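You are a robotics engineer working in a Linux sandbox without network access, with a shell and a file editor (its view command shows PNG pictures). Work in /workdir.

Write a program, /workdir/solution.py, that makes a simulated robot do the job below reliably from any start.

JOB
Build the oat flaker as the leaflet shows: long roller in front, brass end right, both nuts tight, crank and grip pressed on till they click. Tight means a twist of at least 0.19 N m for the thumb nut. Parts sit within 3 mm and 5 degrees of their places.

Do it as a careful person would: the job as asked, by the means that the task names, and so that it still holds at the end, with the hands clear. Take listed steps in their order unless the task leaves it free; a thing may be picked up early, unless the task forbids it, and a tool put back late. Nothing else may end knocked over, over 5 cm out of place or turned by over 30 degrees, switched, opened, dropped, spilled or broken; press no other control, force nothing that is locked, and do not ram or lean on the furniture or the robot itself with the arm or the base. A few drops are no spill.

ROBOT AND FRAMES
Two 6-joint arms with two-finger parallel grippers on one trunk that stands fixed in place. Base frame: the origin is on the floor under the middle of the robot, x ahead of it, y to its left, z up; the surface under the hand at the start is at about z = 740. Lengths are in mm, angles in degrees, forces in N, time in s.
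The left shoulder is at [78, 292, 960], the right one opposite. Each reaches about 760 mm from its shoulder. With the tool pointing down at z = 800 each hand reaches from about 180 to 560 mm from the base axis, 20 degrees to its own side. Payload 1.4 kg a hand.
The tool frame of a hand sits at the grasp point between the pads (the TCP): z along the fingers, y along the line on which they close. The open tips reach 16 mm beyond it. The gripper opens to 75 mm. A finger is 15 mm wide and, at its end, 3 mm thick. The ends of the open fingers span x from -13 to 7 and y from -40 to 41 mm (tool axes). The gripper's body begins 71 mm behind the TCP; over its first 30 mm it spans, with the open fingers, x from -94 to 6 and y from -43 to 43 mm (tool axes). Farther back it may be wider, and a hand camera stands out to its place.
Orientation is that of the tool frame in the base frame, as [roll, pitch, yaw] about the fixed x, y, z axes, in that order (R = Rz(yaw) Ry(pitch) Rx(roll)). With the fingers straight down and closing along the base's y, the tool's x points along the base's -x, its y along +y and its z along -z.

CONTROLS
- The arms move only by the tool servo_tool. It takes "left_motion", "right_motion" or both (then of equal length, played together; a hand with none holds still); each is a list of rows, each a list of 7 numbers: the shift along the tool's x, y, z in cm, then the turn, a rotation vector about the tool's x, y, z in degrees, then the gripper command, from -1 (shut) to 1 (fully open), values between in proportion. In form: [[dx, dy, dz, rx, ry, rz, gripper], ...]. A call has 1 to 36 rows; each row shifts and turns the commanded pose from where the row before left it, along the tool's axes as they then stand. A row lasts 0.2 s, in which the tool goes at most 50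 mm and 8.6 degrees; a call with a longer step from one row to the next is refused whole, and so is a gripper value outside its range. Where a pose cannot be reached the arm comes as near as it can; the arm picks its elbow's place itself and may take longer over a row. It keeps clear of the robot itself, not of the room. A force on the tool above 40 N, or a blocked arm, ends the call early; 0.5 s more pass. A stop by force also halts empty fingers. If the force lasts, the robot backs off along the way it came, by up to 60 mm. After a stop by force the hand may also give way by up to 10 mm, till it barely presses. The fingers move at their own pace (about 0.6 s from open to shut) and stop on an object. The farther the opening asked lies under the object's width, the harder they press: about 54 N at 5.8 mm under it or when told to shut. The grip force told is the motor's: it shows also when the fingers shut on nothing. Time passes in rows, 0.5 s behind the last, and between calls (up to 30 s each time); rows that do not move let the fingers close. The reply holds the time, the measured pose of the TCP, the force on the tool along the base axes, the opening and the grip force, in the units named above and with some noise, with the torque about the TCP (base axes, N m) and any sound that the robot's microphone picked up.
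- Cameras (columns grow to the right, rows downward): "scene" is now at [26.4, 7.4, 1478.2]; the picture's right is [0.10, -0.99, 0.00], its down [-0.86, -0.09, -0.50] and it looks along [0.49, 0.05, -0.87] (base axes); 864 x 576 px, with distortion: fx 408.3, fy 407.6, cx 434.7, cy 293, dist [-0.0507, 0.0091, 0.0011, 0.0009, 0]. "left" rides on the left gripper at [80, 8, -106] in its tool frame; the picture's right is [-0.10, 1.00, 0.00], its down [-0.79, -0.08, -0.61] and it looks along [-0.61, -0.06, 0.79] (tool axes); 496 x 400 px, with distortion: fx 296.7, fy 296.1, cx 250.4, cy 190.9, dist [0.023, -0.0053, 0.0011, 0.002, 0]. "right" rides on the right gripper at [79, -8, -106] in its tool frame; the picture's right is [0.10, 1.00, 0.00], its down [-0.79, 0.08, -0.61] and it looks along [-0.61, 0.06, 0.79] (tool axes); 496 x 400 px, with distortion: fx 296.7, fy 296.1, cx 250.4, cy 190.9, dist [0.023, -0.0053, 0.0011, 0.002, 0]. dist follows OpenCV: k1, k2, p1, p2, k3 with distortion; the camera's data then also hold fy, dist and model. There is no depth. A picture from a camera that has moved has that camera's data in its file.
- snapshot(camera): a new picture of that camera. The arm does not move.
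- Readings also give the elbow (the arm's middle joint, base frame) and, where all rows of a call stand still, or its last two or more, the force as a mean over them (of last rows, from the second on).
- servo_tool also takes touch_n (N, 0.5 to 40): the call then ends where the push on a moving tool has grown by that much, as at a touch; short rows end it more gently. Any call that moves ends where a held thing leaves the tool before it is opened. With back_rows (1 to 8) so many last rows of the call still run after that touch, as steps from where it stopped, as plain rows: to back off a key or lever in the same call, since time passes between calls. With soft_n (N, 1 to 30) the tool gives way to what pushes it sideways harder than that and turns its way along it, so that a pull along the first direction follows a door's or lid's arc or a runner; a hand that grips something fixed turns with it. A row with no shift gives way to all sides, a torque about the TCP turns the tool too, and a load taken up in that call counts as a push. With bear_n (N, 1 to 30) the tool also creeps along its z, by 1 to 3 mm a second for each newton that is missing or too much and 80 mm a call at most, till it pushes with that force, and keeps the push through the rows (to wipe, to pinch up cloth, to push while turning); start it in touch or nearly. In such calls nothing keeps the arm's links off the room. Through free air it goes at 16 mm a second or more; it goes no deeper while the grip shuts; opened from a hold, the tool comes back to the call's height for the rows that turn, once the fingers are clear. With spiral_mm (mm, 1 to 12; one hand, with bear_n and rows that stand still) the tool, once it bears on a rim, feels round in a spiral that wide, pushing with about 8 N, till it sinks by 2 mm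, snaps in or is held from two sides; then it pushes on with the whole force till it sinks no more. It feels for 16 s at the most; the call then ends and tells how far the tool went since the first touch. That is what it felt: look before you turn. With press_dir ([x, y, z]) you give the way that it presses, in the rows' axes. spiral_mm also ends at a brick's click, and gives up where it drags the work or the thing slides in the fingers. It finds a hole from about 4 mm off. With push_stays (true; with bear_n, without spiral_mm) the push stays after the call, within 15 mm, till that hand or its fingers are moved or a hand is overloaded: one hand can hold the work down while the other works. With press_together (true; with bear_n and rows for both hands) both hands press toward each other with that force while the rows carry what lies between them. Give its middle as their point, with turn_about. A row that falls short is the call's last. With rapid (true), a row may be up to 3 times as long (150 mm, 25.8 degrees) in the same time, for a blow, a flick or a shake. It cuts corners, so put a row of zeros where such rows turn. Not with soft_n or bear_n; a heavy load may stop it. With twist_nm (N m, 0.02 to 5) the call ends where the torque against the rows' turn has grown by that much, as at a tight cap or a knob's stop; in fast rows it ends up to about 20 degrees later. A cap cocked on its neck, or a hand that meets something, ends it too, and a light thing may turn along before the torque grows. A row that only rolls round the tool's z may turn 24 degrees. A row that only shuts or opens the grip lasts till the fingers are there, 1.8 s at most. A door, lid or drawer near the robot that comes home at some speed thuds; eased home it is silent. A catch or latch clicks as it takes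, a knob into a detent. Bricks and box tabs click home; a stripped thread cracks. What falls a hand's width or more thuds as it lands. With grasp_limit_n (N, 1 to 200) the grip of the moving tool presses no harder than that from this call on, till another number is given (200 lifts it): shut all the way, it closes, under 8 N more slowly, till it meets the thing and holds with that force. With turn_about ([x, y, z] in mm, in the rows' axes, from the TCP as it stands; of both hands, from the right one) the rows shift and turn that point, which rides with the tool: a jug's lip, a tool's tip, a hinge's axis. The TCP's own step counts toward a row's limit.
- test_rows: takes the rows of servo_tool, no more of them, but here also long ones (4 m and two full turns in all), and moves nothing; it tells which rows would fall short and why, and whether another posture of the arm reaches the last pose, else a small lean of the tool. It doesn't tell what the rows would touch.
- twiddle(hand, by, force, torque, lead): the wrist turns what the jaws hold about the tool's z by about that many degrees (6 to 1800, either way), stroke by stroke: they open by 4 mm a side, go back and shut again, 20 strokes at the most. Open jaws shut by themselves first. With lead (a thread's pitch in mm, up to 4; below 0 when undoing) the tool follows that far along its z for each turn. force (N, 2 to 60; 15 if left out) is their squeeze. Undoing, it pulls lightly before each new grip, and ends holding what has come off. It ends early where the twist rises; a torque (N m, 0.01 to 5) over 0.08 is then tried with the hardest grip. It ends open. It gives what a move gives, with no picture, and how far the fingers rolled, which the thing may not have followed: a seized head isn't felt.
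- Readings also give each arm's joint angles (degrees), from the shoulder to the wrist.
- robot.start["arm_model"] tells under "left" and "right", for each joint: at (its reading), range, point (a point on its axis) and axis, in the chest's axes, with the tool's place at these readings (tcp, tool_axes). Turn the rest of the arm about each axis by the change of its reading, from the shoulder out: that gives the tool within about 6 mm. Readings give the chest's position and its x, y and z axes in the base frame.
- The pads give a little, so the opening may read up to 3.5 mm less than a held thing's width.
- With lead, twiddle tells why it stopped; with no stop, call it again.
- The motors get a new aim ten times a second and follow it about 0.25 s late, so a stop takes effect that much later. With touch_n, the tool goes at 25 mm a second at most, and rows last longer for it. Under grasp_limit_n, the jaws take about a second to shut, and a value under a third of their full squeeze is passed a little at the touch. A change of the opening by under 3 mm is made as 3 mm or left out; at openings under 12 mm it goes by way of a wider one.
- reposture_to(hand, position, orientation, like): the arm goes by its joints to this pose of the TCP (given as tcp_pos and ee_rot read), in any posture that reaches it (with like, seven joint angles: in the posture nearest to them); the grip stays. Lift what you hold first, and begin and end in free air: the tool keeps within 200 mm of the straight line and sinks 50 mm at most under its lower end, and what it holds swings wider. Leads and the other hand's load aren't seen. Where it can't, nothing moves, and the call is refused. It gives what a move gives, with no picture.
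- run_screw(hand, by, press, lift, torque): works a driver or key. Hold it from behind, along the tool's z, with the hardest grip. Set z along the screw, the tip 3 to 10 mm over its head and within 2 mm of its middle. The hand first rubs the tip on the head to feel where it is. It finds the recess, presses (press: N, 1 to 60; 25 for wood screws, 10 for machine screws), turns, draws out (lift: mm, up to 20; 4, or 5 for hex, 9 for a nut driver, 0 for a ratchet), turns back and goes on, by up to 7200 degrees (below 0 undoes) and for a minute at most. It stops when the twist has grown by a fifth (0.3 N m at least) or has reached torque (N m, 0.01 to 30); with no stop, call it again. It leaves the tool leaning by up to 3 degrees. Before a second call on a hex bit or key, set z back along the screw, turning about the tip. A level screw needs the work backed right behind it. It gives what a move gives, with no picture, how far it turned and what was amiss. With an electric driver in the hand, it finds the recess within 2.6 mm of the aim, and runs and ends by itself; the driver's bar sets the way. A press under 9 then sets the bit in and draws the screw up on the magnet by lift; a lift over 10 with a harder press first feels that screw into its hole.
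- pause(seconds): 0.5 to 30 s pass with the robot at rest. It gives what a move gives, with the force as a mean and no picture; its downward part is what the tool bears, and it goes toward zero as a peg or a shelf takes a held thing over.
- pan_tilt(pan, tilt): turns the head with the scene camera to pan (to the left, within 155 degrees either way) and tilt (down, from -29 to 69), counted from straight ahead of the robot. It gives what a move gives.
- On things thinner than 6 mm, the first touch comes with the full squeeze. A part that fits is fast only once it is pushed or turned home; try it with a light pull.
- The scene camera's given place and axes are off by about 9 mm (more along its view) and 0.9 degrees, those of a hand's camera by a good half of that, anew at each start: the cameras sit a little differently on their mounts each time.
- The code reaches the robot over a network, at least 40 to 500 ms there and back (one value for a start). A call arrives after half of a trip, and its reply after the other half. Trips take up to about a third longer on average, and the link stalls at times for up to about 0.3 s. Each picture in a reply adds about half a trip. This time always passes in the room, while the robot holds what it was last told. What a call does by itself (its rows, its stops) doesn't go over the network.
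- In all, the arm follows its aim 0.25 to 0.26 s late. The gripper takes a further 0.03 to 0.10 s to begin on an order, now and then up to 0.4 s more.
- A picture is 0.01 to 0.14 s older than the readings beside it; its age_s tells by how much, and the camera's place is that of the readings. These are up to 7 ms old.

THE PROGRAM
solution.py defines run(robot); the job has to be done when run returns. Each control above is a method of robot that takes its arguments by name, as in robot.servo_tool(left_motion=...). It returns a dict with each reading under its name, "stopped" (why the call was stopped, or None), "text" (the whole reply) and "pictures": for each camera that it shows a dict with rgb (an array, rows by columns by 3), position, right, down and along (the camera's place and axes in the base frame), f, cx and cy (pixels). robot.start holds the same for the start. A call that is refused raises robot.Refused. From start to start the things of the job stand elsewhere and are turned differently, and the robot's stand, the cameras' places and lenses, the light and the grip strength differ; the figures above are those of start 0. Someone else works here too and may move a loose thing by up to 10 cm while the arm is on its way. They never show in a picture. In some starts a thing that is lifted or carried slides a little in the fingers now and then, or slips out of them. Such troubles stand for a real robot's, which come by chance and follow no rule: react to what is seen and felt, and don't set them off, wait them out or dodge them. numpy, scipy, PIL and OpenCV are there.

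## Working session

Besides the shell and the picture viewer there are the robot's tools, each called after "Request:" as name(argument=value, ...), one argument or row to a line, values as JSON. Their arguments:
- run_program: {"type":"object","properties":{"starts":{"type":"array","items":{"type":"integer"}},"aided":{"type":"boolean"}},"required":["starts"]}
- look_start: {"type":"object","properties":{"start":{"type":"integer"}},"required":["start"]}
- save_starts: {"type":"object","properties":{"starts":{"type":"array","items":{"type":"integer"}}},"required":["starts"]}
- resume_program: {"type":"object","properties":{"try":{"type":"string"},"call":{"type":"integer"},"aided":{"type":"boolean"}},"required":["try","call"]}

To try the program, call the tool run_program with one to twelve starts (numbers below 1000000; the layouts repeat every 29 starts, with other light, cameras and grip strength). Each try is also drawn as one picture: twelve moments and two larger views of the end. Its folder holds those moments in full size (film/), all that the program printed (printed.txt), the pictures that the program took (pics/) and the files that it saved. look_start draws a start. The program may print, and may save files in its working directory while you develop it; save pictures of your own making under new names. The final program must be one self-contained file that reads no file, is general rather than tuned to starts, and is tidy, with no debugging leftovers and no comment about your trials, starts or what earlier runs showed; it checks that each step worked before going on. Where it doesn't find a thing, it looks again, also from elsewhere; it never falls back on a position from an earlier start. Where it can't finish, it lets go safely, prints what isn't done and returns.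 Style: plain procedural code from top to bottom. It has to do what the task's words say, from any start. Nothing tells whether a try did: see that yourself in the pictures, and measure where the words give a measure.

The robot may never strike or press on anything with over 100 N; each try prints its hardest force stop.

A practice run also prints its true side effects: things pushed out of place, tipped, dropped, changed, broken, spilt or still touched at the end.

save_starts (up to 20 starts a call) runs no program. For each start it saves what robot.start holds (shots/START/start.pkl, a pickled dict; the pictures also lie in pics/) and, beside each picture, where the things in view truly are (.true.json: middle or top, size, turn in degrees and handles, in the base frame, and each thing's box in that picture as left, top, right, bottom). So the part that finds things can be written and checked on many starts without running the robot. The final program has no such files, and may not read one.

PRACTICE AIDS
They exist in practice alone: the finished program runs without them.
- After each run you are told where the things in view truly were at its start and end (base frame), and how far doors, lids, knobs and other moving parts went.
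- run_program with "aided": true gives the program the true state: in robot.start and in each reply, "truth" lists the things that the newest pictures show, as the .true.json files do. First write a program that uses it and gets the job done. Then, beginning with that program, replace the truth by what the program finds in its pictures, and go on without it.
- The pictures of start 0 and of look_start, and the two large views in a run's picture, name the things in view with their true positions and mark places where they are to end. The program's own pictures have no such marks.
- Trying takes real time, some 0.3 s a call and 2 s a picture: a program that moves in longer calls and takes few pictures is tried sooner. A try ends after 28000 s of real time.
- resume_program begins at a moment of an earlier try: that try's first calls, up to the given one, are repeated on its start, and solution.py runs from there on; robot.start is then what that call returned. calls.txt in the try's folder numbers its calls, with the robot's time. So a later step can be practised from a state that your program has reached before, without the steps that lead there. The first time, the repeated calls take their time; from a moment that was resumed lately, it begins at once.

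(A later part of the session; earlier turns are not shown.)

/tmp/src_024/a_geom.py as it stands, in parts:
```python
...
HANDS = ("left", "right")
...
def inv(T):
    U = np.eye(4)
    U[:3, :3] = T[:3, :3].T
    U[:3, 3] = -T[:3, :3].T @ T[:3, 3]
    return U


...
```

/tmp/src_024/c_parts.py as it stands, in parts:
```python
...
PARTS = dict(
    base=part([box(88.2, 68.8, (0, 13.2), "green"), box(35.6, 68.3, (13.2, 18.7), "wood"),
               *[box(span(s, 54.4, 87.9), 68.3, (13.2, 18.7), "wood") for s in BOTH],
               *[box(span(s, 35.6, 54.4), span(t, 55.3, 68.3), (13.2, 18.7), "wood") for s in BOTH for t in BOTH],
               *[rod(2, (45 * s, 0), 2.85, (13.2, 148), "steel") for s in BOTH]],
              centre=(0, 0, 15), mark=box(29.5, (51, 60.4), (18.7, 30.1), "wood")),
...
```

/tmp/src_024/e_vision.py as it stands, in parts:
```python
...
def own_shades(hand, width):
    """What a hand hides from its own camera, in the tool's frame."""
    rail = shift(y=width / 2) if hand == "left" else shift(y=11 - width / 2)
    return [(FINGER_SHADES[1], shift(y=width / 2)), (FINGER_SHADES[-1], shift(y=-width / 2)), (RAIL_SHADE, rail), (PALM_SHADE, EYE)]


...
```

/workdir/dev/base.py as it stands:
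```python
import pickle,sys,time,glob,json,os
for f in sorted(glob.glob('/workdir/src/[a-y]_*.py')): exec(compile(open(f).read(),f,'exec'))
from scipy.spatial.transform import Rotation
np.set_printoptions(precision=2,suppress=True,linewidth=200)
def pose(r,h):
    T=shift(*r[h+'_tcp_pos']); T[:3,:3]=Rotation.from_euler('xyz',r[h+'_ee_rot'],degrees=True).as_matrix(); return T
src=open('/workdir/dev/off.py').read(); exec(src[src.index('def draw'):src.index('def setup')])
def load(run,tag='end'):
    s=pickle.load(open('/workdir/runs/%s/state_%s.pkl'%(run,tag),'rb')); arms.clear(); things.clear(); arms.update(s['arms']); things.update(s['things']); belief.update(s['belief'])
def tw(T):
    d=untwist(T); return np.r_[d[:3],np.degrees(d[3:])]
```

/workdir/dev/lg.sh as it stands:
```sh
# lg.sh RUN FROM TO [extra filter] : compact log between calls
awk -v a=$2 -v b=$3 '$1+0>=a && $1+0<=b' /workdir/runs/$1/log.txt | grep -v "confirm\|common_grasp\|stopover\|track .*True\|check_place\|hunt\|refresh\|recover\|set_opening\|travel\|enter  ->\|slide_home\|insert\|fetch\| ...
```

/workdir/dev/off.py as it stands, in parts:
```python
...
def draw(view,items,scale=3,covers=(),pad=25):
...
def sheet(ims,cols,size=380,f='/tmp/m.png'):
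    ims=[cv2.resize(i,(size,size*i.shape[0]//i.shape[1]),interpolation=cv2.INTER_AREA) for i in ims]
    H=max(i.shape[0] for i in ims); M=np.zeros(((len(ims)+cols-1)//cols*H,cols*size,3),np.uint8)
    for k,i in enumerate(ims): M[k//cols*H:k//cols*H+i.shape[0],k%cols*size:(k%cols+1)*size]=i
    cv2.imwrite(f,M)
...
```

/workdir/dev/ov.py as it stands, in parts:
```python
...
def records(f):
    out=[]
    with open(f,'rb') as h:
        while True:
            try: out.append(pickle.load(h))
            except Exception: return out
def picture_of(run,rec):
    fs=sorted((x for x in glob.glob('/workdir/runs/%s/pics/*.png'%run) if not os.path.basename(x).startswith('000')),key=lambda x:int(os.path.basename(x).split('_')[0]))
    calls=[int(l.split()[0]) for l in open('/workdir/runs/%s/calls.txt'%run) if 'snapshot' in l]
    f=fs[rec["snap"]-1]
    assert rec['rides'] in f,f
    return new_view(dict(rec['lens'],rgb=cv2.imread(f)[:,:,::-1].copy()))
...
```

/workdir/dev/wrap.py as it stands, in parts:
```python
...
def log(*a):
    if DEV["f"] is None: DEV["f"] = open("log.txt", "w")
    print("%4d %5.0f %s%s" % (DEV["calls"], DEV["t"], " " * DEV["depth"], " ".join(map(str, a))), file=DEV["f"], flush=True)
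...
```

```bash
cd /workdir && W=190 bash dev/lg.sh 024_start110 870 926
```

```text
 871 2361 set_down box [right g350 open20 cost0.6 way[-11. 19. 39.]]
 877 2379 is_in_place right box
 878 2379 is_in_place True 
 878 2379 move_aside True (3s)
 878 2379 clear 1 (3s)
 878 2379 uncover True (3s)
 878 2379 take hopper [right g462 open19 cost3.5 way[-35. -16. 22.]] [0. 0. 25.]
 878 2379 reach_for hopper [right g462 open19 cost3.5 way[-35. -16. 22.]] [46. 11. 87.]
 879 2384 is_in_place right hopper
 880 2384 is_in_place True 
 882 2392 is_in_place right hopper
 883 2392 is_in_place True 
 891 2413 track base False m0.00/q0.00/L0/s0 m0.00/q0.00/L0/s0 moved [0. -0. -0. 0. -0. 0.]
 892 2413 track hopper False m0.00/q0.00/L0/s0 m0.00/q0.00/L0/s0 moved [0. 0. -0. -0. -0. 0.]
 892 2413 inspect True off [2.4 -1.1 32.5] rot [0.9 0.1 0.2] F [-1. -3. -0.] 
 893 2419 slide_in 
 893 2419 line_up 10.5
 895 2422 inspect True off [0.3 -0.8 8.1] rot [0.1 -0.2 0.1] F [-0. 0. -1.] 
 895 2422 line_up off [0.3 -0.8 8.1] rot [0.1 -0.2 0.1] F [-0. 0. -1.] 
 895 2422 slide_on 
 896 2425 lead 7..2 off [-0.9 -0.1 5.4] rot [0.2 0.2 -0.2] F [1. 2. -0.] 
 897 2430 lead 4*20 3.5 1.8 0.0 2 off [-0. -2.8 1.5] rot [-0.6 -0.1 0.4] F [-2. -6. -1.] 
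 898 2432 lead 1..-2 off [0.4 0.1 1.8] rot [0.1 0.2 -0.4] F [-1. -3. -1.] 
 899 2436 lead 1*16 3.5 1.8 1.2 1 off [-0.6 -1.4 1.4] rot [-0.5 -0.1 -0.4] F [1. 1. 2.] 
 900 2441 lead 0*16 5.0 1.8 2.4 1 off [-1. -2.3 1.2] rot [-0.5 0. -0.1] F [2. 7. 5.] 
 902 2442 inspect True off [0.3 -3.5 3.3] rot [-0.3 -0.2 -0.3] F [-4. -7. -3.] 
 902 2442 slide_on False off [0.3 -3.5 3.3] rot [-0.3 -0.2 -0.3] F [-4. -7. -3.] 
 903 2445 lead 5..11 off [0.1 -0.7 10.5] rot [-0.2 -0.3 -0.3] F [-2. -2. -2.] 
 903 2445 line_up 10.5
 905 2448 track deck False m0.00/q0.00/L0/s0 m0.00/q0.00/L0/s0 moved [0. 0. -0. -0. 0. 0.]
 906 2448 track hopper False m0.00/q0.00/L0/s0 m0.00/q0.00/L0/s0 moved [0. -0. 0. -0. 0. 0.]
 906 2448 inspect True off [-0.4 -0.5 14.1] rot [-0.1 0.1 -0.3] F [-1. -0. -1.] 
 906 2448 line_up off [-0.4 -0.5 14.1] rot [-0.1 0.1 -0.3] F [-1. -0. -1.] 
 906 2448 slide_on 
 907 2453 lead 13..2 off [-0. 0.7 3.2] rot [0.1 0.1 -0. ] F [2. 3. -0.] 
 908 2456 lead 2..-2 off [0.5 1. 1.8] rot [0.4 0.2 -0.1] F [0. 1. 1.] 
 909 2460 lead 1*16 3.5 1.8 1.2 1 off [0.7 0.3 1.1] rot [0.1 0.6 -0.3] F [0. -0. 3.] 
 911 2462 inspect True off [0.3 0.5 2. ] rot [0.5 0.7 -0.2] F [-2. -2. -1.] 
 911 2462 slide_on True off [0.3 0.5 2. ] rot [0.5 0.7 -0.2] F [-2. -2. -1.] 
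 911 2462 slide_in off [0.3 0.5 2. ] rot [0.5 0.7 -0.2] F [-2. -2. -1.] (3s)
 914 2467 track base False m0.00/q0.00/L0/s0 m0.00/q0.00/L0/s0 moved [0. -0. 0. -0. 0. 0.]
 914 2467 find_among hopper deck ([0. 0. 1.],[0. 0. 4.],[0. 0. 7.],[0. 0. 13.]) 1..0 False 
 914 2467 find_among hopper deck ([0. 0. 5.],[0. 0. 10.],[0. 0. 15.],[0. 0. 20.]) 5..0 0.7 False 
 914 2467 look_at right [411. 47. 919.] 250 0
 916 2474 look_at 
 916 2474 find_among hopper deck ([0. 0. 1.],[0. 0. 4.],[0. 0. 7.],[0. 0. 13.]) 1..0 False 
 916 2474 find_among hopper deck ([0. 0. 5.],[0. 0. 10.],[0. 0. 15.],[0. 0. 20.]) 5..0 0.7 False 
 917 2481 look_at left [411. 47. 919.] 250 0
 919 2485 look_at 
 919 2485 find_among hopper deck ([0. 0. 1.],[0. 0. 4.],[0. 0. 7.],[0. 0. 13.]) 1..0 False 
 919 2485 find_among hopper deck ([0. 0. 5.],[0. 0. 10.],[0. 0. 15.],[0. 0. 20.]) 5..0 0.7 False 
 920 2491 look_at right [411. 47. 919.] 250 -45
 922 2497 look_at 
 922 2497 find_among hopper deck ([0. 0. 1.],[0. 0. 4.],[0. 0. 7.],[0. 0. 13.]) 1..0 False 
 922 2497 find_among hopper deck ([0. 0. 5.],[0. 0. 10.],[0. 0. 15.],[0. 0. 20.]) 5..0 0.7 True 
 922 2497 MISHAP the hopper is not to be seen in its place
 924 2506 ==== STEP 16 hopper
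 924 2506 take hopper [left g472 open19 cost0.4 way[-25. 1. 38.]] [0. 0. 20.]
 924 2506 reach_for hopper [left g472 open19 cost0.4 way[-25. 1. 38.]] [46. 6. 92.]
 925 2512 is_in_place left hopper
 926 2512 track hopper False m0.33/q0.35/L2201/s6 m0.35/q0.36/L2207/s2 moved [-0. 0. 0. -0. -0. -0.]
 926 2512 look_at left [374. 47. 953.] 300
```

```bash
cd /workdir && cat dev/slips.py; cat > /tmp/big.py <<'E'
__name__='x'; exec(open('/workdir/dev/ov.py').read())
import re
out=[]
for f in sorted(glob.glob('/workdir/runs/02[2-4]_*/log.txt')):
    run=f.split('/')[-2]; R={r['call']:r for r in records('/workdir/runs/%s/looks.pkl'%run)}
    for l in open(f):
        m=re.match(r'\s*(\d+)\s+\d+\s+track (.*?) (True|False) (.*) moved \[(.*)\]',l)
        if not m: continue
        c=int(m[1]); name=m[2]
        if c not in R or name not in R[c]['things'] or R[c]['things'][name][2] not in HANDS: continue
        d=np.array(m[5].split(),float)
        own=R[c]['rides']==R[c]['things'][name][2]
        out.append((run,c,name,own,m[3]=='True',d))
        if np.linalg.norm(d[:3])>4 or np.linalg.norm(d[3:])>4 or (own and m[3]=='False'): print(run[:3],run[9:],c,name,R[c]['rides'],m[3],m[4],d)
print(len(out))
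pickle.dump(out,open('/tmp/held.pkl','wb'))
E
export OMP_NUM_THREADS=1 OPENBLAS_NUM_THREADS=1; python3 /tmp/big.py | cut -c1-170
```

```text
import glob,sys,re
for f in sorted(glob.glob('/workdir/runs/%s_*/log.txt'%sys.argv[1])):
    L=open(f).read().split('\n'); out=[]; name=None; ctx=None
    for l in L:
        w=l.split()
        if len(w)<3: continue
        if w[2]=='take': name=w[3]; ctx='take'
        if w[2]=='set_opening' and w[4]=='0': t0=float(w[1])
        if w[2] in('insert','set_down','slide_in','hand_over'): ctx=w[2]
        if w[2]=='travel' and ctx in('insert','set_down'): ctx+='+near'
        if w[2]=='CALL' and 'left the tool' in l: out.append('%s:%s/%s/%.0fs'%(w[0],name,ctx,float(w[1])-t0))
    print(f.split('/')[-2],' '.join(out))
022 32 308 bearing 1 left True m0.55/q0.60/L586/s16 m0.57/q0.60/L587/s11 [ -5.6   0.8  -0.9  -0.1  -0.3 -25.4]
022 32 365 short left False m0.30/q0.49/L626/s1 m0.33/q0.51/L624/s0 [-0. -0.  0.  0.  0. -0.]
022 32 908 crank right True m0.49/q0.51/L571/s5 m0.58/q0.60/L592/s7 [ 2.2  0.3 -3.   0.6 -5.9 -0.5]
022 32 1660 lid right False m0.42/q0.43/L1207/s6 m0.42/q0.42/L1218/s1 [-0. -0. -0. -0. -0. -0.]
022 33 264 bearing 2 right True m0.52/q0.58/L561/s19 m0.55/q0.60/L593/s16 [  5.   -5.6  -0.8  -2.2  -6.9 -22.6]
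022 33 1417 hopper right False m0.13/q0.20/L2024/s5 m0.37/q0.55/L1935/s7 [0. 0. 0. 0. 0. 0.]
022 33 1418 hopper scene True m0.50/q0.57/L620/s25 m0.66/q0.67/L656/s4 [-0.5 -4.3 -2.1  0.1  0.4  0.4]
022 33 1421 hopper right True m0.42/q0.60/L2149/s9 m0.45/q0.60/L2148/s5 [ 0.6  3.9 -4.   0.1 -0.4 -0.7]
022 33 1444 lid right True m0.44/q0.46/L1333/s7 m0.56/q0.58/L1282/s7 [-2.8  4.5 -2.1 -0.6  0.6  0.4]
022 34 270 bearing 3 left True m0.62/q0.63/L600/s3 m0.73/q0.73/L588/s2 [ 0.3  1.6  0.4  5.7 -0.6 -0.3]
022 36 27 bearing 2 left True m0.47/q0.48/L459/s4 m0.56/q0.56/L455/s3 [ 0.1  0.7  2.5  4.7 -0.6 -0.2]
022 36 113 cheek 1 left True m0.43/q0.46/L1029/s7 m0.51/q0.53/L1051/s5 [ 0.6  1.3 -2.4  4.3 -0.4  0.2]
022 36 347 short left False m0.20/q0.45/L433/s0 m0.25/q0.51/L379/s5 [ 0.  0.  0. -0. -0.  0.]
022 36 945 hopper right True m0.43/q0.47/L1127/s13 m0.56/q0.59/L1168/s10 [ 7.5  0.7  3.5  0.4 -0.5 -0.1]
022 36 1002 box right True m0.13/q0.14/L1346/s4 m0.68/q0.72/L1415/s13 [-2.1  0.  -8.2  0.   3.6 -0. ]
022 42 109 cheek 1 left True m0.59/q0.62/L900/s7 m0.80/q0.81/L860/s5 [ 0.4 -0.4 -5.   0.1 -0.4  0.1]
022 42 307 bearing 4 left False m0.20/q0.29/L627/s2 m0.41/q0.48/L635/s11 [ 0.  0.  0.  0. -0. -0.]
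022 42 309 bearing 4 left False m0.19/q0.29/L616/s2 m0.30/q0.43/L602/s13 [ 0. -0.  0.  0.  0.  0.]
022 42 313 bearing 4 left False m0.18/q0.30/L617/s2 m0.28/q0.44/L601/s13 [ 0.  0.  0.  0. -0. -0.]
022 42 316 bearing 4 left False m0.18/q0.31/L614/s2 m0.28/q0.43/L612/s12 [-0.  0. -0. -0.  0.  0.]
022 42 319 bearing 4 left False m0.18/q0.30/L612/s2 m0.27/q0.44/L736/s18 [ 0.  0.  0. -0. -0.  0.]
022 42 322 bearing 4 left False m0.18/q0.30/L608/s2 m0.30/q0.46/L742/s17 [ 0.  0. -0.  0.  0.  0.]
022 42 328 bearing 4 left False m0.19/q0.32/L620/s11 m0.30/q0.44/L613/s15 [ 0.  0.  0. -0. -0. -0.]
022 42 332 bearing 4 left False m0.22/q0.36/L617/s14 m0.27/q0.42/L627/s10 [ 0.  0.  0. -0. -0. -0.]
022 42 335 bearing 4 left False m0.25/q0.39/L622/s13 m0.31/q0.47/L625/s10 [ 0.  0.  0.  0.  0. -0.]
022 42 338 bearing 4 left False m0.29/q0.42/L617/s13 m0.40/q0.49/L700/s15 [ 0.  0.  0. -0.  0. -0.]
022 42 341 bearing 4 left False m0.25/q0.40/L610/s12 m0.32/q0.45/L623/s9 [ 0.  0.  0.  0. -0. -0.]
022 42 347 bearing 4 left False m0.30/q0.35/L672/s8 m0.36/q0.42/L660/s10 [ 0.  0.  0. -0.  0.  0.]
022 42 352 bearing 4 left False m0.32/q0.39/L643/s8 m0.37/q0.46/L627/s10 [-0. -0. -0. -0. -0.  0.]
022 45 1054 box right True m0.27/q0.31/L2007/s13 m0.70/q0.78/L1995/s26 [ 2.  -3.2 -3.5 -4.3 -2.6 -0.1]
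022 45 1069 box right False m0.25/q0.28/L2042/s8 m0.42/q0.48/L2069/s21 [ 0.  0.  0. -0. -0.  0.]
022 47 45 bearing 3 right True m0.56/q0.57/L469/s1 m0.65/q0.66/L462/s3 [ 0.1  0.7  2.7 -4.9 -0.1  0. ]
022 47 432 keeper 1 left False m0.24/q0.41/L669/s3 m0.24/q0.40/L614/s5 [ 0.  0. -0.  0. -0.  0.]
022 47 434 keeper 1 left False m0.22/q0.36/L680/s4 m0.19/q0.34/L593/s6 [-0. -0.  0.  0. -0.  0.]
022 47 504 box left True m0.33/q0.38/L1825/s16 m0.62/q0.63/L1815/s5 [-0.1  0.8 -4.8  2.3  0.2  0.1]
022 47 523 lid right False m0.13/q0.22/L1265/s30 m0.33/q0.39/L1287/s18 [-0.  0.  0. -0.  0. -0.]
022 47 964 hopper right False m0.40/q0.48/L1478/s27 m0.46/q0.48/L1471/s6 [ 0. -0.  0.  0.  0.  0.]
022 47 966 hopper right True m0.42/q0.49/L1647/s23 m0.60/q0.62/L1551/s6 [-0.9  0.9 -5.8  0.4 -1.6 -0.2]
022 57 375 keeper 2 left False m0.30/q0.31/L219/s1 m0.34/q0.37/L193/s3 [ 0.  0.  0. -0. -0. -0.]
022 57 377 keeper 2 left False m0.29/q0.31/L225/s1 m0.33/q0.35/L170/s4 [ 0.  0. -0.  0. -0. -0.]
022 57 402 keeper 2 right True m0.61/q0.66/L549/s16 m0.65/q0.67/L548/s4 [ 4.7  1.5 -3.3 -0.3 -0.3 -0.2]
022 57 926 lid right False m0.40/q0.40/L1097/s1 m0.42/q0.46/L1178/s14 [-0.  0. -0. -0. -0.  0.]
022 57 932 lid right False m0.41/q0.41/L1096/s1 m0.43/q0.47/L1163/s12 [ 0.  0.  0. -0. -0.  0.]
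022 57 935 lid right False m0.35/q0.37/L1106/s4 m0.44/q0.47/L1164/s11 [-0. -0.  0. -0. -0. -0.]
023 61 329 short left False m0.19/q0.60/L440/s0 m0.19/q0.61/L440/s0 [ 0.  0. -0.  0. -0. -0.]
023 61 1141 hopper right True m0.53/q0.56/L1963/s9 m0.50/q0.54/L1961/s14 [ 4.7 -0.5 -0.5  0.3 -3.1  0.3]
023 62 238 bearing 3 right True m0.44/q0.49/L613/s17 m0.47/q0.50/L603/s12 [ -5.6   6.    1.8   1.2   3.7 -20.9]
023 65 2913 hopper right True m0.58/q0.59/L1039/s2 m0.66/q0.67/L1102/s4 [ 0.1 12.   1.2 -0.  -0.   0.3]
023 65 4584 lid right True m0.29/q0.33/L1136/s12 m0.64/q0.69/L999/s16 [  2.8  -0.6 -24.8  -0.5  -0.4   0.6]
023 66 1020 hopper right False m0.39/q0.39/L2308/s0 m0.39/q0.39/L2273/s0 [ 0. -0.  0.  0. -0. -0.]
023 66 1045 lid right False m0.36/q0.36/L1169/s1 m0.36/q0.36/L1169/s1 [ 0.  0. -0. -0.  0.  0.]
023 66 1049 lid right False m0.44/q0.48/L1244/s12 m0.46/q0.47/L1240/s5 [-0. -0.  0. -0. -0.  0.]
023 68 212 bearing 4 left True m0.67/q0.69/L617/s5 m0.65/q0.65/L633/s0 [ 0.   0.4 -3.1  6.1  0.  -0.1]
023 68 400 keeper 2 left False m0.29/q0.43/L869/s2 m0.27/q0.44/L782/s6 [ 0.  0.  0. -0. -0. -0.]
023 68 402 keeper 2 left False m0.20/q0.38/L865/s1 m0.15/q0.31/L944/s3 [ 0.  0.  0. -0. -0.  0.]
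023 69 1588 lid right True m0.53/q0.54/L1399/s5 m0.45/q0.45/L1424/s2 [-0.1  4.4 -0.3 -1.7  0.1 -0. ]
023 72 141 cheek 2 left True m0.73/q0.74/L936/s6 m0.69/q0.79/L822/s3 [ 0.1  0.  11.9 -0.1 -0.1 -0. ]
023 72 226 bearing 1 left True m0.53/q0.54/L675/s0 m0.63/q0.65/L685/s6 [ -0.   -4.7   1.2 -14.4   0.    0. ]
023 72 264 bearing 1 left True m0.53/q0.58/L670/s17 m0.57/q0.59/L688/s7 [ -0.1  -5.9   3.8 -15.1   0.2  -0. ]
023 73 239 bearing 1 left True m0.67/q0.68/L548/s2 m0.68/q0.68/L547/s1 [ 0.2  3.8  0.6  5.5 -0.2 -0. ]
023 73 269 bearing 2 left True m0.74/q0.75/L625/s3 m0.74/q0.75/L632/s2 [-0.4  2.   1.9  5.8  0.3 -0.3]
023 73 407 short left False m0.20/q0.50/L465/s3 m0.22/q0.56/L368/s3 [-0.  0.  0. -0.  0.  0.]
023 73 975 hopper right False m0.40/q0.41/L2149/s1 m0.40/q0.41/L2144/s2 [0. 0. 0. 0. 0. 0.]
023 77 43 bearing 4 right True m0.53/q0.56/L541/s9 m0.41/q0.43/L580/s6 [ -0.2  -0.1   1.8   1.8   1.2 -29.7]
023 77 279 bearing 4 right True m0.58/q0.62/L617/s13 m0.68/q0.71/L621/s9 [  0.1  -2.4  -2.6 -17.   -0.4  -0. ]
023 82 246 bearing 4 left True m0.61/q0.61/L580/s2 m0.58/q0.59/L600/s2 [ 0.  -2.6 -0.1 -5.2 -0.1 -0.2]
023 82 825 grip right True m0.64/q0.78/L218/s4 m0.63/q0.74/L223/s1 [-3.7  0.4  3.1 -0.1  2.9 -0.1]
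023 85 69 grip right True m0.49/q0.74/L187/s7 m0.51/q0.74/L187/s4 [  1.1   0.3  -4.4  -0.1 -10.7  -0.2]
023 85 260 bearing 4 left True m0.61/q0.62/L574/s2 m0.61/q0.62/L571/s1 [0.1 3.6 0.2 6.1 0.  0. ]
023 85 344 short left False m0.22/q0.59/L541/s0 m0.22/q0.60/L537/s0 [ 0.  0.  0. -0.  0. -0.]
023 85 1280 crank right True m0.68/q0.71/L882/s9 m0.69/q0.71/L894/s4 [ 4.8  0.7 -5.6 -0.  -2.8 -0.1]
023 85 1412 hopper right True m0.55/q0.59/L2094/s14 m0.51/q0.56/L2090/s19 [ 5.4  1.3  0.7  0.3 -3.6  0.2]
024 107 287 bearing 3 left True m0.50/q0.51/L619/s6 m0.62/q0.63/L620/s4 [ -0.   -1.2 -12.1  -1.4   0.2  -0.1]
024 107 939 lid right True m0.68/q0.70/L1337/s6 m0.69/q0.69/L1330/s2 [ 2.7 -4.5 -1.8  0.5 -0.4  0.3]
024 108 915 lid right True m0.60/q0.64/L1189/s13 m0.55/q0.56/L1118/s4 [-6.2  4.8  3.3 -0.3  0.6 -0.2]
024 109 25 bearing 3 left True m0.69/q0.70/L453/s4 m0.69/q0.69/L480/s1 [ 0.1 -1.3  2.3  5.  -0.1  0. ]
024 109 303 short left False m0.18/q0.51/L434/s0 m0.17/q0.51/L294/s2 [-0.  0. -0. -0. -0.  0.]
024 109 828 hopper right True m0.49/q0.66/L1245/s17 m0.48/q0.66/L1253/s21 [-4.5  5.5  0.1  3.8  0.1 -0.3]
024 110 269 bearing 3 left True m0.24/q0.37/L658/s7 m0.55/q0.57/L705/s4 [ -0.1  -3.7 -13.   -0.8   0.1  -0.2]
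024 110 889 hopper right True m0.51/q0.72/L859/s8 m0.52/q0.73/L1250/s2 [-0.3 11.7 -0.   4.3 -0.5 -1.1]
024 112 25 bearing 2 left True m0.66/q0.67/L593/s3 m0.66/q0.67/L593/s2 [-0.1  0.6  2.1 -5.   0.7 -0.1]
024 113 243 bearing 4 left False m0.08/q0.19/L629/s4 m0.04/q0.24/L538/s9 [-0.  0.  0.  0. -0. -0.]
024 93 152 cheek 1 left True m0.42/q0.65/L1198/s14 m0.57/q0.59/L1046/s10 [-0.   4.2  8.8  1.6 -0.3 -0.1]
024 93 154 cheek 1 left True m0.57/q0.71/L861/s3 m0.56/q0.69/L901/s2 [-0.3 -1.7  3.7 -0.6  0.4  0.2]
024 93 162 cheek 1 left True m0.52/q0.69/L943/s5 m0.54/q0.68/L896/s2 [-0.   7.  -4.4  5.1 -0.1 -0.2]
024 93 181 cheek 1 left True m0.47/q0.54/L1346/s0 m0.55/q0.59/L1213/s4 [ -0.6  -1.7 -10.9  -0.2   0.5   0.3]
024 93 192 cheek 1 left True m0.49/q0.63/L1477/s13 m0.62/q0.65/L1151/s9 [ -0.4  -2.7 -18.6  -1.6   0.1  -0.4]
024 93 338 bearing 3 left True m0.56/q0.58/L603/s7 m0.58/q0.58/L589/s1 [ 0.1  1.3 -6.1  2.  -0.1 -0.1]
024 93 415 short left False m0.17/q0.53/L518/s1 m0.17/q0.52/L502/s0 [ 0.  0.  0. -0. -0.  0.]
024 93 965 hopper right True m0.54/q0.77/L941/s6 m0.56/q0.78/L941/s1 [-0.3 -4.5 -5.  -2.9  0.2  0.3]
024 96 393 keeper 1 left True m0.80/q0.82/L830/s7 m0.80/q0.82/L831/s7 [ 3.5  1.   1.1  0.3  5.5 -0.3]
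024 99 199 cheek 2 left True m0.64/q0.69/L980/s14 m0.81/q0.83/L972/s5 [  0.5   0.2 -13.6  -0.1  -0.4  -0.1]
024 99 225 bearing 3 left True m0.69/q0.69/L566/s2 m0.69/q0.69/L563/s1 [ 0.1  1.9 -0.7  5.  -0.2 -0.3]
024 99 257 bearing 1 left True m0.46/q0.51/L638/s8 m0.71/q0.74/L649/s6 [ -0.2  -1.4 -14.7  -0.8   0.1   0.5]
024 99 1080 hopper right True m0.50/q0.53/L1241/s9 m0.55/q0.57/L1353/s9 [-7.6  1.2  3.8  0.7  1.1 -0.2]
024 99 1082 hopper right True m0.49/q0.63/L1253/s3 m0.47/q0.61/L1255/s1 [-5.9 -0.4 -4.  -0.2  3.9  0.2]
4357
```

```bash
cd /workdir && export OMP_NUM_THREADS=1 OPENBLAS_NUM_THREADS=1; cat > /tmp/multi.py <<'E'
__name__='x'; exec(open('/workdir/dev/ov.py').read())
ims=[]
for a in sys.argv[3:]:
    a=a.split(':'); run=a[0].replace('_','_start'); R={r['call']:r for r in records('/workdir/runs/%s/looks.pkl'%run)}
    r=R[min(R,key=lambda c:abs(c-int(a[1])))]; v=picture_of(run,r); h=r['rides']
    cov=[(s,inv(r['mount'])@U) for s,U in own_shades(h,r['width'][h])] if h!='scene' else []
    items=[(PARTS[k],T) for n,(k,T,p) in r['things'].items()] if 'raw' not in a else []
    im=draw(v,items,3,cov,pad=None)
    cv2.putText(im,'%s %d'%(a[0],r['call']),(5,im.shape[0]//14),0,im.shape[0]/450,(255,0,255),2); ims.append(im)
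sheet(ims,int(sys.argv[1]),int(sys.argv[2]))
E
cp /tmp/multi.py dev/multi.py; python3 dev/multi.py 3 560 024_110:889 024_110:895 024_93:965 024_109:828 024_99:1080 022_36:945; grep -n "hopper" src/c_parts.py | cut -c1-260; grep -h "take hopper" runs/02[2-4]*/log.txt | cut -c12-90
```

```text
100:    hopper=part(walls([(0, 21.2, 16), (6.5, 21.2, 16)], 3, "cream") + walls([(6.5, 24.7, 18.5), (24.1, 24.7, 18.5), (70.1, 48, 43), (88, 48, 43)], 3, "cream"),
 take hopper [right g351 open19 cost0.5 way[-17.  15.  39.]] [ 0.  0. 25.]
 take hopper [right g351 open19 cost0.7 way[-22.   5.  39.]] [ 0.  0. 25.]
 take hopper [right g351 open19 cost0.3 way[-17.  15.  39.]] [ 0.  0. 25.]
 take hopper [right g1418 open19 cost3.4 way[-31. -30.  12.]] [ 0.  0. 25.]
 take hopper [right g1192 open19 cost0.4 way[-22.   5.  39.]] [ 0.  0. 25.]
 take hopper [right g1187 open19 cost0.8 way[-28. -14.  32.]] [ 0.  0. 25.]
 take hopper [right g467 open19 cost0.9 way[-32.  -2.  32.]] [ 0.  0. 25.]
 take hopper [right g1063 open19 cost1.6 way[-33.  21.  23.]] [ 0.  0. 25.]
 take hopper [right g1061 open19 cost1.5 way[-30.  25.  22.]] [ 0.  0. 25.]
 take hopper [right g1067 open19 cost1.0 way[-24.  21.  32.]] [ 0.  0. 25.]
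 take hopper [right g461 open19 cost1.4 way[-22.  -2.  39.]] [ 0.  0. 25.]
 take hopper [right g351 open19 cost0.5 way[-17.  15.  39.]] [ 0.  0. 25.]
 take hopper [right g351 open19 cost0.7 way[-22.   5.  39.]] [ 0.  0. 25.]
 take hopper [right g578 open19 cost3.6 way[-19.  20.  36.]] [ 0.  0. 25.]
 take hopper [right g351 open19 cost0.5 way[-14. -24.  35.]] [ 0.  0. 25.]
 take hopper [right g1192 open19 cost0.4 way[-22.   5.  39.]] [ 0.  0. 25.]
 take hopper [right g1192 open19 cost0.5 way[-22.   2.  39.]] [ 0.  0. 25.]
 take hopper [right g351 open19 cost0.4 way[-23.  -0.  39.]] [ 0.  0. 25.]
 take hopper [right g1187 open19 cost1.0 way[-32.  -2.  32.]] [ 0.  0. 25.]
 take hopper [right g1192 open19 cost0.5 way[-22.  -1.  39.]] [ 0.  0. 25.]
 take hopper [right g1192 open19 cost0.5 way[-22.  -1.  39.]] [ 0.  0. 25.]
 take hopper [right g467 open19 cost0.9 way[-32.  -3.  32.]] [ 0.  0. 25.]
 take hopper [right g1192 open19 cost0.5 way[-21.  -9.  39.]] [ 0.  0. 25.]
 take hopper [right g351 open19 cost0.3 way[-14.  18.  39.]] [ 0.  0. 25.]
 take hopper [right g351 open19 cost0.4 way[-22.   3.  39.]] [ 0.  0. 25.]
 take hopper [right g1192 open19 cost0.4 way[-22.   5.  39.]] [ 0.  0. 25.]
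 take hopper [right g1192 open19 cost0.4 way[-16. -16.  39.]] [ 0.  0. 25.]
 take hopper [right g1061 open19 cost1.6 way[-37.  11.  22.]] [ 0.  0. 25.]
 take hopper [right g462 open19 cost3.5 way[-35. -16.  22.]] [ 0.  0. 25.]
 take hopper [left g472 open19 cost0.4 way[-25.   1.  38.]] [ 0.  0. 20.]
 take hopper [left g472 open19 cost0.4 way[-25.   2.  38.]] [ 0.  0. 20.]
 take hopper [left g472 open19 cost0.4 way[-25.   1.  38.]] [ 0.  0. 20.]
 take hopper [left g352 open19 cost0.5 way[-25.   1.  38.]] [ 0.  0. 20.]
 take hopper [left g352 open19 cost0.5 way[-25.   1.  38.]] [ 0.  0. 20.]
 take hopper [right g1192 open19 cost0.4 way[-12. -19.  39.]] [ 0.  0. 25.]
 take hopper [right g952 open19 cost0.5 way[-18.  14.  39.]] [ 0.  0. 25.]
 take hopper [right g1192 open19 cost0.3 way[-19. -12.  39.]] [ 0.  0. 25.]
 take hopper [right g352 open19 cost0.3 way[-22.   4.  39.]] [ 0.  0. 25.]
 take hopper [right g461 open19 cost1.3 way[-17. -14.  39.]] [ 0.  0. 25.]
 take hopper [right g1067 open19 cost0.8 way[-29.  12.  32.]] [ 0.  0. 25.]
 take hopper [right g352 open19 cost0.4 way[-22.  -0.  39.]] [ 0.  0. 25.]
 take hopper [right g1064 open19 cost3.3 way[-20.  11.  39.]] [ 0.  0. 25.]
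 take hopper [right g818 open19 cost3.6 way[-24.  14.  36.]] [ 0.  0. 25.]
```

View /tmp/m.png

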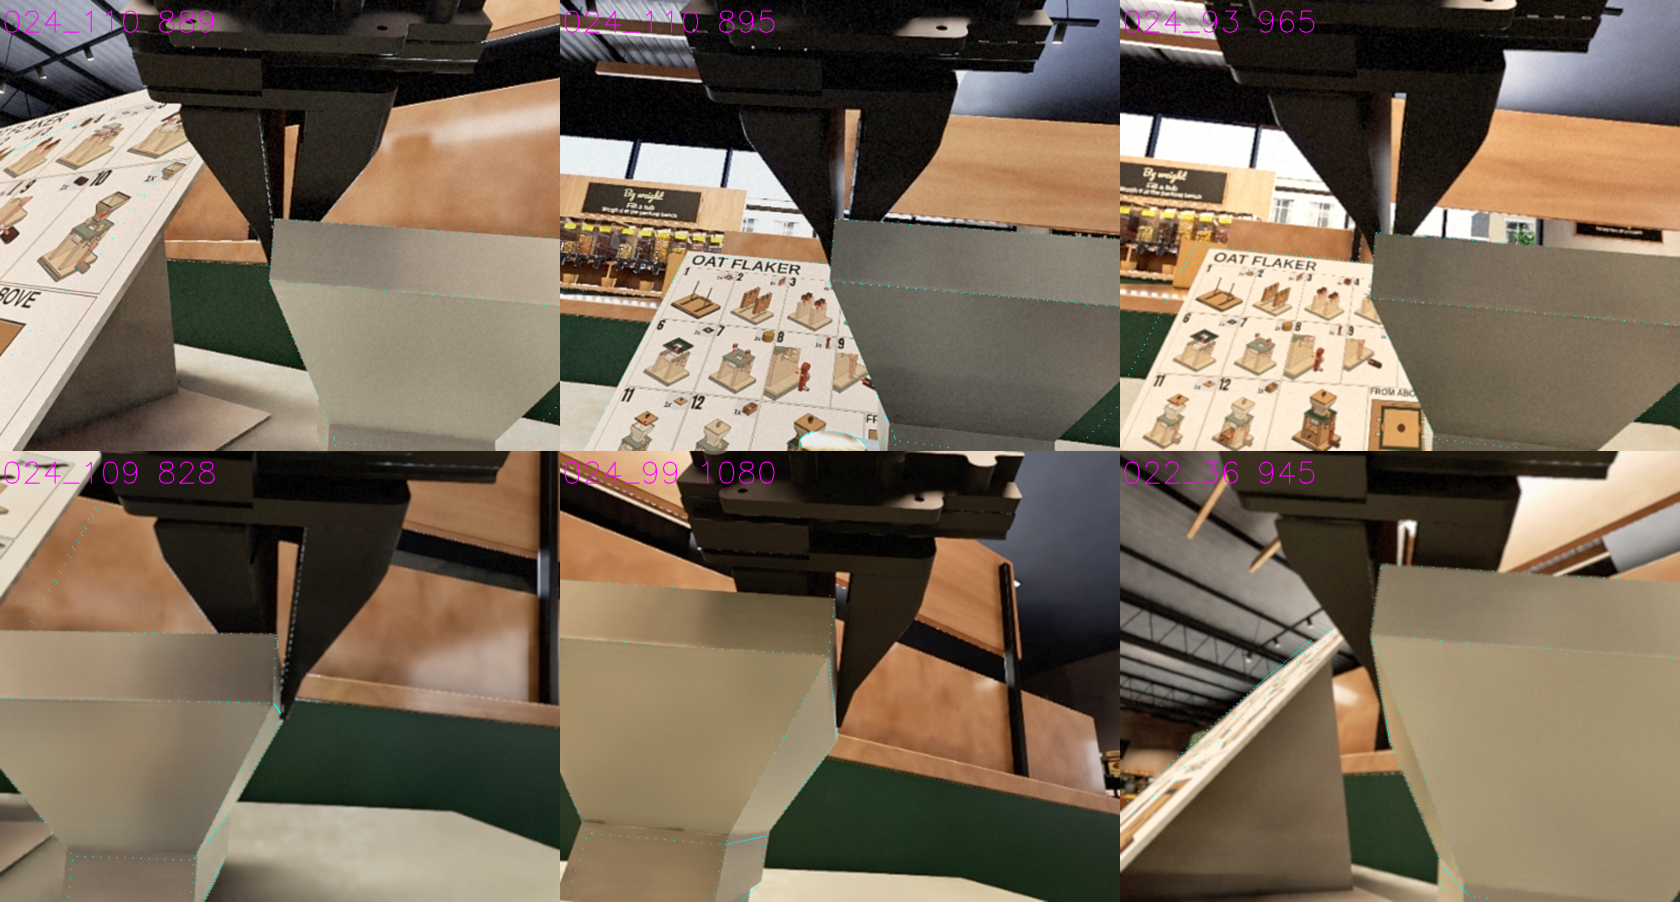

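```bash
cd /workdir && export OMP_NUM_THREADS=1 OPENBLAS_NUM_THREADS=1; cat > /tmp/gz.py <<'E'
__name__='x'; exec(open('/workdir/dev/ov.py').read())
import re,collections
G=collections.defaultdict(list)
for f in sorted(glob.glob('/workdir/runs/02[2-4]_*/log.txt')):
    run=f.split('/')[-2]; R=records('/workdir/runs/%s/looks.pkl'%run)
    for l in open(f):
        m=re.match(r'\s*(\d+)\s+\d+\s+insert <(.*?)>',l)
        if not m: continue
        c=int(m[1]); name=m[2]
        r=[r for r in R if r['call']>c and r['rides'] in HANDS and name in r['things'] and r['things'][name][2]==r['rides']]
        if r and r[0]['call']<c+4: G[name.split()[0]].append((round(r[0]['cam'][2,2],2),run[2]+run[9:]))
for k,v in G.items():
    v.sort(); print(k,len(v),'pct',np.percentile([x[0] for x in v],[0,25,50,75,90]).round(2).tolist(),' '.join('%.2f(%s)'%x for x in v[-12:]))
E
python3 /tmp/gz.py; sed -n 60,114p src/c_parts.py | cut -c1-220
```

```text
cheek 74 pct [-0.47, -0.38, -0.37, -0.37, -0.36] -0.36(373) -0.36(4112) -0.36(487) -0.36(493) -0.36(496) -0.36(496) -0.36(498) -0.35(260) -0.35(260) -0.35(498) -0.35(499) -0.34(246)
bearing 146 pct [-0.8, -0.62, -0.4, -0.38, -0.37] -0.37(374) -0.37(4110) -0.37(496) -0.36(260) -0.36(362) -0.35(362) -0.35(4113) -0.13(372) -0.08(493) -0.02(373) 0.11(499) 0.15(362)
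short 35 pct [-0.78, -0.62, -0.62, -0.61, -0.6] -0.61(369) -0.61(4110) -0.61(4113) -0.61(487) -0.61(488) -0.61(493) -0.61(496) -0.61(499) -0.60(232) -0.60(260) -0.60(372) -0.60(498)
long 35 pct [-0.63, -0.48, -0.47, -0.46, -0.39] -0.47(488) -0.47(493) -0.47(499) -0.46(237) -0.46(361) -0.45(260) -0.44(368) -0.40(369) -0.39(245) -0.39(362) -0.38(365) -0.38(498)
keeper 71 pct [-0.78, -0.49, -0.37, -0.36, -0.12] -0.35(498) -0.14(233) -0.13(377) -0.13(488) -0.12(236) -0.12(242) -0.12(362) -0.12(362) -0.12(365) -0.12(377) -0.12(496) -0.11(246)
deck 35 pct [-0.42, -0.39, -0.37, -0.36, -0.35] -0.36(361) -0.36(362) -0.36(369) -0.36(377) -0.36(4107) -0.36(4110) -0.36(4112) -0.36(488) -0.35(368) -0.35(487) -0.10(247) -0.08(373)
nut 85 pct [-0.99, -0.61, -0.59, -0.37, 0.08] -0.33(242) 0.06(365) 0.07(365) 0.08(365) 0.08(365) 0.09(365) 0.12(385) 0.12(385) 0.12(385) 0.13(385) 0.13(385) 0.13(385)
crank 43 pct [-0.79, -0.61, -0.6, -0.52, -0.38] -0.59(499) -0.44(232) -0.41(382) -0.39(232) -0.39(372) -0.39(4112) -0.38(368) -0.38(488) -0.37(382) 0.12(232) 0.12(385) 0.13(361)
grip 49 pct [-0.99, -0.63, -0.38, -0.14, -0.12] -0.14(372) -0.14(4110) -0.13(488) -0.13(499) -0.12(373) -0.12(374) -0.12(4112) -0.12(493) -0.12(496) -0.11(245) -0.08(487) 0.13(385)
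hopper 34 pct [-0.41, -0.39, -0.36, 0.04, 0.2] -0.13(496) -0.09(245) -0.09(374) 0.09(246) 0.12(247) 0.13(4109) 0.15(260) 0.16(493) 0.22(4110) 0.36(236) 0.37(499) 0.40(365)
lid 34 pct [-0.4, -0.39, -0.38, -0.37, -0.35] -0.37(236) -0.37(237) -0.37(245) -0.37(366) -0.37(4107) -0.37(493) -0.36(4108) -0.35(369) -0.35(373) -0.15(234) -0.14(4112) -0.14(487)
box 40 pct [-0.99, -0.79, -0.62, -0.4, -0.39] -0.40(233) -0.40(242) -0.40(257) -0.39(232) -0.39(260) -0.39(362) -0.39(368) -0.39(382) -0.39(4112) -0.38(237) -0.38(4109) 0.14(234)


def roller(**more):
    solids = [rod(0, (0, 0), 18, (-30.8, 30.8), "steel"), *[rod(0, (0, 0), 3.9, span(s, 30.8, 72), "steel") for s in BOTH]]
    shape = part(solids, centre=(0, 0, 0), spin=0, pinches=flat(36, Y, (0, 0, 0), (-16, 0, 0), (16, 0, 0)), **more)
    return dict(shape, rests=[shift(z=28), shift(z=18)])


PARTS = dict(
    base=part([box(88.2, 68.8, (0, 13.2), "green"), box(35.6, 68.3, (13.2, 18.7), "wood"),
               *[box(span(s, 54.4, 87.9), 68.3, (13.2, 18.7), "wood") for s in BOTH],
               *[box(span(s, 35.6, 54.4), span(t, 55.3, 68.3), (13.2, 18.7), "wood") for s in BOTH for t in BOTH],
               *[rod(2, (45 * s, 0), 2.85, (13.2, 148), "steel") for s in BOTH]],
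              centre=(0, 0, 15), mark=box(29.5, (51, 60.4), (18.7, 30.1), "wood")),
    cheek=part([box(8.9, 55, (0, 75), "wood"), box(8.9, 10.2, (75, 105), "wood"),
                *[box(8.9, span(s, 27, 55), (75, 105), "wood") for s in BOTH]], [(2, (0, 0), 3.5, 105)],
               downs=(-Z, X, Y, Z), twin=2,
               pinches=flat(18, X, *[(0, y, z) for y in (0, 20, 40) for z in (15, 40, 62)], (0, 0, 90), (0, 41, 90))
               + flat(28, Y, (0, 41, 92), fault=ROUGH) + flat(20.4, Y, (0, 0, 92), fault=ROUGH)),
    bearing=part([box(12.6, 4.3, (0, 7.7), "bronze"), *[box(12.6, span(s, 4.3, 7.83), (0, 30), "bronze") for s in BOTH],
                  *[box(span(s, 9.5, 12.6), span(t, 7.83, 11.05), (0, 30), "bronze") for s in BOTH for t in BOTH]],
                 downs=(-Z, X, Y, Z), twin=2, step=1.5,
                 pinches=flat(25.2, X, (0, 0, 15), (0, 0, 20)) + flat(22.1, Y, (0, 0, 15), fault=ROUGH) + flat(30, Z, (0, 0, 15), fault=ROUGH)
                 + askew(33, X, (0, 0, 15), angle=30) + askew(33, Y, (0, 0, 15), angle=30)),
    short=roller(twin=2),
    long=roller(mark=rod(0, (0, 0), 3.9, (72, 98), "brass")),
    keeper=part([box(8.95, 55, (13.3, 25), "brown"), *[box(8.9, span(s, 14.85, 22.45), (0, 13.3), "brown") for s in BOTH]],
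                [(2, (0, 0), 3.5, 25)], centre=(0, 0, 17), downs=(-Z, X, Z), twin=2,
                pinches=flat(18, X, *[(0, y, 19) for y in (0, 19, 38, 48)]) + flat(11.7, Z, (0, 0, 19), (0, 38, 19), fault=ROUGH)
                + around(21, 1, *[(0, y, 19) for y in (0, 35, 47)], angles=(30, 45, 60, 120, 135, 150), fault=LOOSE)),
    deck=part([*[box(span(s, 23.5, 60), 55, (0, 7.7), "green") for s in BOTH], *[box(23.5, span(s, 17.6, 55), (0, 7.7), "green") for s in BOTH]],
              [(2, (45 * s, 0), 3.7, 7.7) for s in BOTH], twin=2,
              pinches=flat(36.5, X, *[(41.75, y, 4.5) for y in (-9, 0, 9)]) + flat(37.4, Y, *[(x, 36.3, 4.5) for x in (-13, 0, 13)])
              + askew(45, X, (41.75, 0, 4.5)) + askew(46, Y, (0, 36.3, 4.5))),
    nut=part([rod(2, (0, 0), 12.25, (0, 16), "brass")], downs=(-Z, X), spin=2, step=1.5,
             pinches=flat(24.5, Y, (0, 0, 9)) + flat(16, Z, (0, 0, 8), fault=ROUGH)),
    crank=part([rod(0, (0, 0), 11, (0, 15.4), "red"), box((0, 9.65), 7.25, (-71, -7), "red"), rod(0, (0, -62.7), 3.7, (9.65, 27.8), "steel")],
               [(0, (0, 0), 5.3, 0)], centre=(7, 0, -27), downs=(-Y, Y, -X, X), usual=3,
               pinches=flat(15.4, X, (7.7, 0, 0)) + flat(9.65, X, (4.8, 0, -24), (4.8, 0, -40)) + flat(22, Y, (7.7, 0, 0)) + flat(14.5, Y, (4.8, 0, -30))),
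    grip=part([rod(0, (0, 0), 10.6, (0, 47), "brown")], downs=(-X, -Z), usual=2, spin=0, step=2.0, pinches=flat(21.2, Y, (24, 0, 0), (34, 0, 0))),
    hopper=part(walls([(0, 21.2, 16), (6.5, 21.2, 16)], 3, "cream") + walls([(6.5, 24.7, 18.5), (24.1, 24.7, 18.5), (70.1, 48, 43), (88, 48, 43)], 3, "cream"),
                centre=(0, 0, 53), downs=(-Z, X, Y, Z), twin=2, faint=0.1,
                pinches=flat(3, X, *[(46.5, y, 80) for y in (-24, 0, 24)]) + flat(3, Y, *[(x, 41.5, 80) for x in (-28, 0, 28)])
                + flat(49.4, X, (0, 0, 14)) + flat(37, Y, (0, 0, 14))
                + askew(18, X, (46.5, -8, 82), (46.5, 8, 82)) + askew(18, Y, (-12, 41.5, 82), (12, 41.5, 82))),
    lid=part([box(44.3, 39.3, (0, 7.5), "wood"), box(50, 45, (7.5, 13.2), "wood"), rod(2, (0, 0), 7.6, (13.2, 23.9), "brown"),
              rod(2, (0, 0), 10.9, (23.9, 34), "brown")], centre=(0, 0, 9), twin=2, faint=0.1, pinches=around(21.8, 2, (0, 0, 28))),
    box=part([box(35, 50.1, (0, 3.4), "wood"), *walls([(3.4, 35, 50.1), (45, 35, 50.1)], 3.85, "wood"),
              rod(1, (0, 26), 5, (-59.3, -50.1), "brown"), rod(1, (0, 26), 7.7, (-67.8, -59.3), "brown")], centre=(0, -3, 18), downs=(-Z, X, -X),
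             pinches=flat(3.85, X, *[(33.1 * s, y, 35) for s in BOTH for y in (-30, 0, 30)]) + flat(3.85, Y, (0, 48.2, 35), (0, -48.2, 40))
             + around(15.4, 1, (0, -63.5, 26))),
    rack=part([box(58.3, 50.2, (0, 5.8), "wood"), *[box(span(s, 45.4, 55.3), y, z, "wood") for s in BOTH for y, z in (
        (50.2, (5.8, 24)), (31.2, (24, 30.6)), ((39.6, 50.2), (24, 30.6)), ((-50.2, -39.6), (24, 30.6)))]], twin=2),
    leaflet=part([solid([(x, y + d, z) for x in (-218, 218) for y, z in ((0, 0), (154, 268)) for d in (0, 3)], "paper")], step=8.0))
PARTS["leaflet"].update(rests=[shift(y=-77)], yaws=(-130, -50))
```

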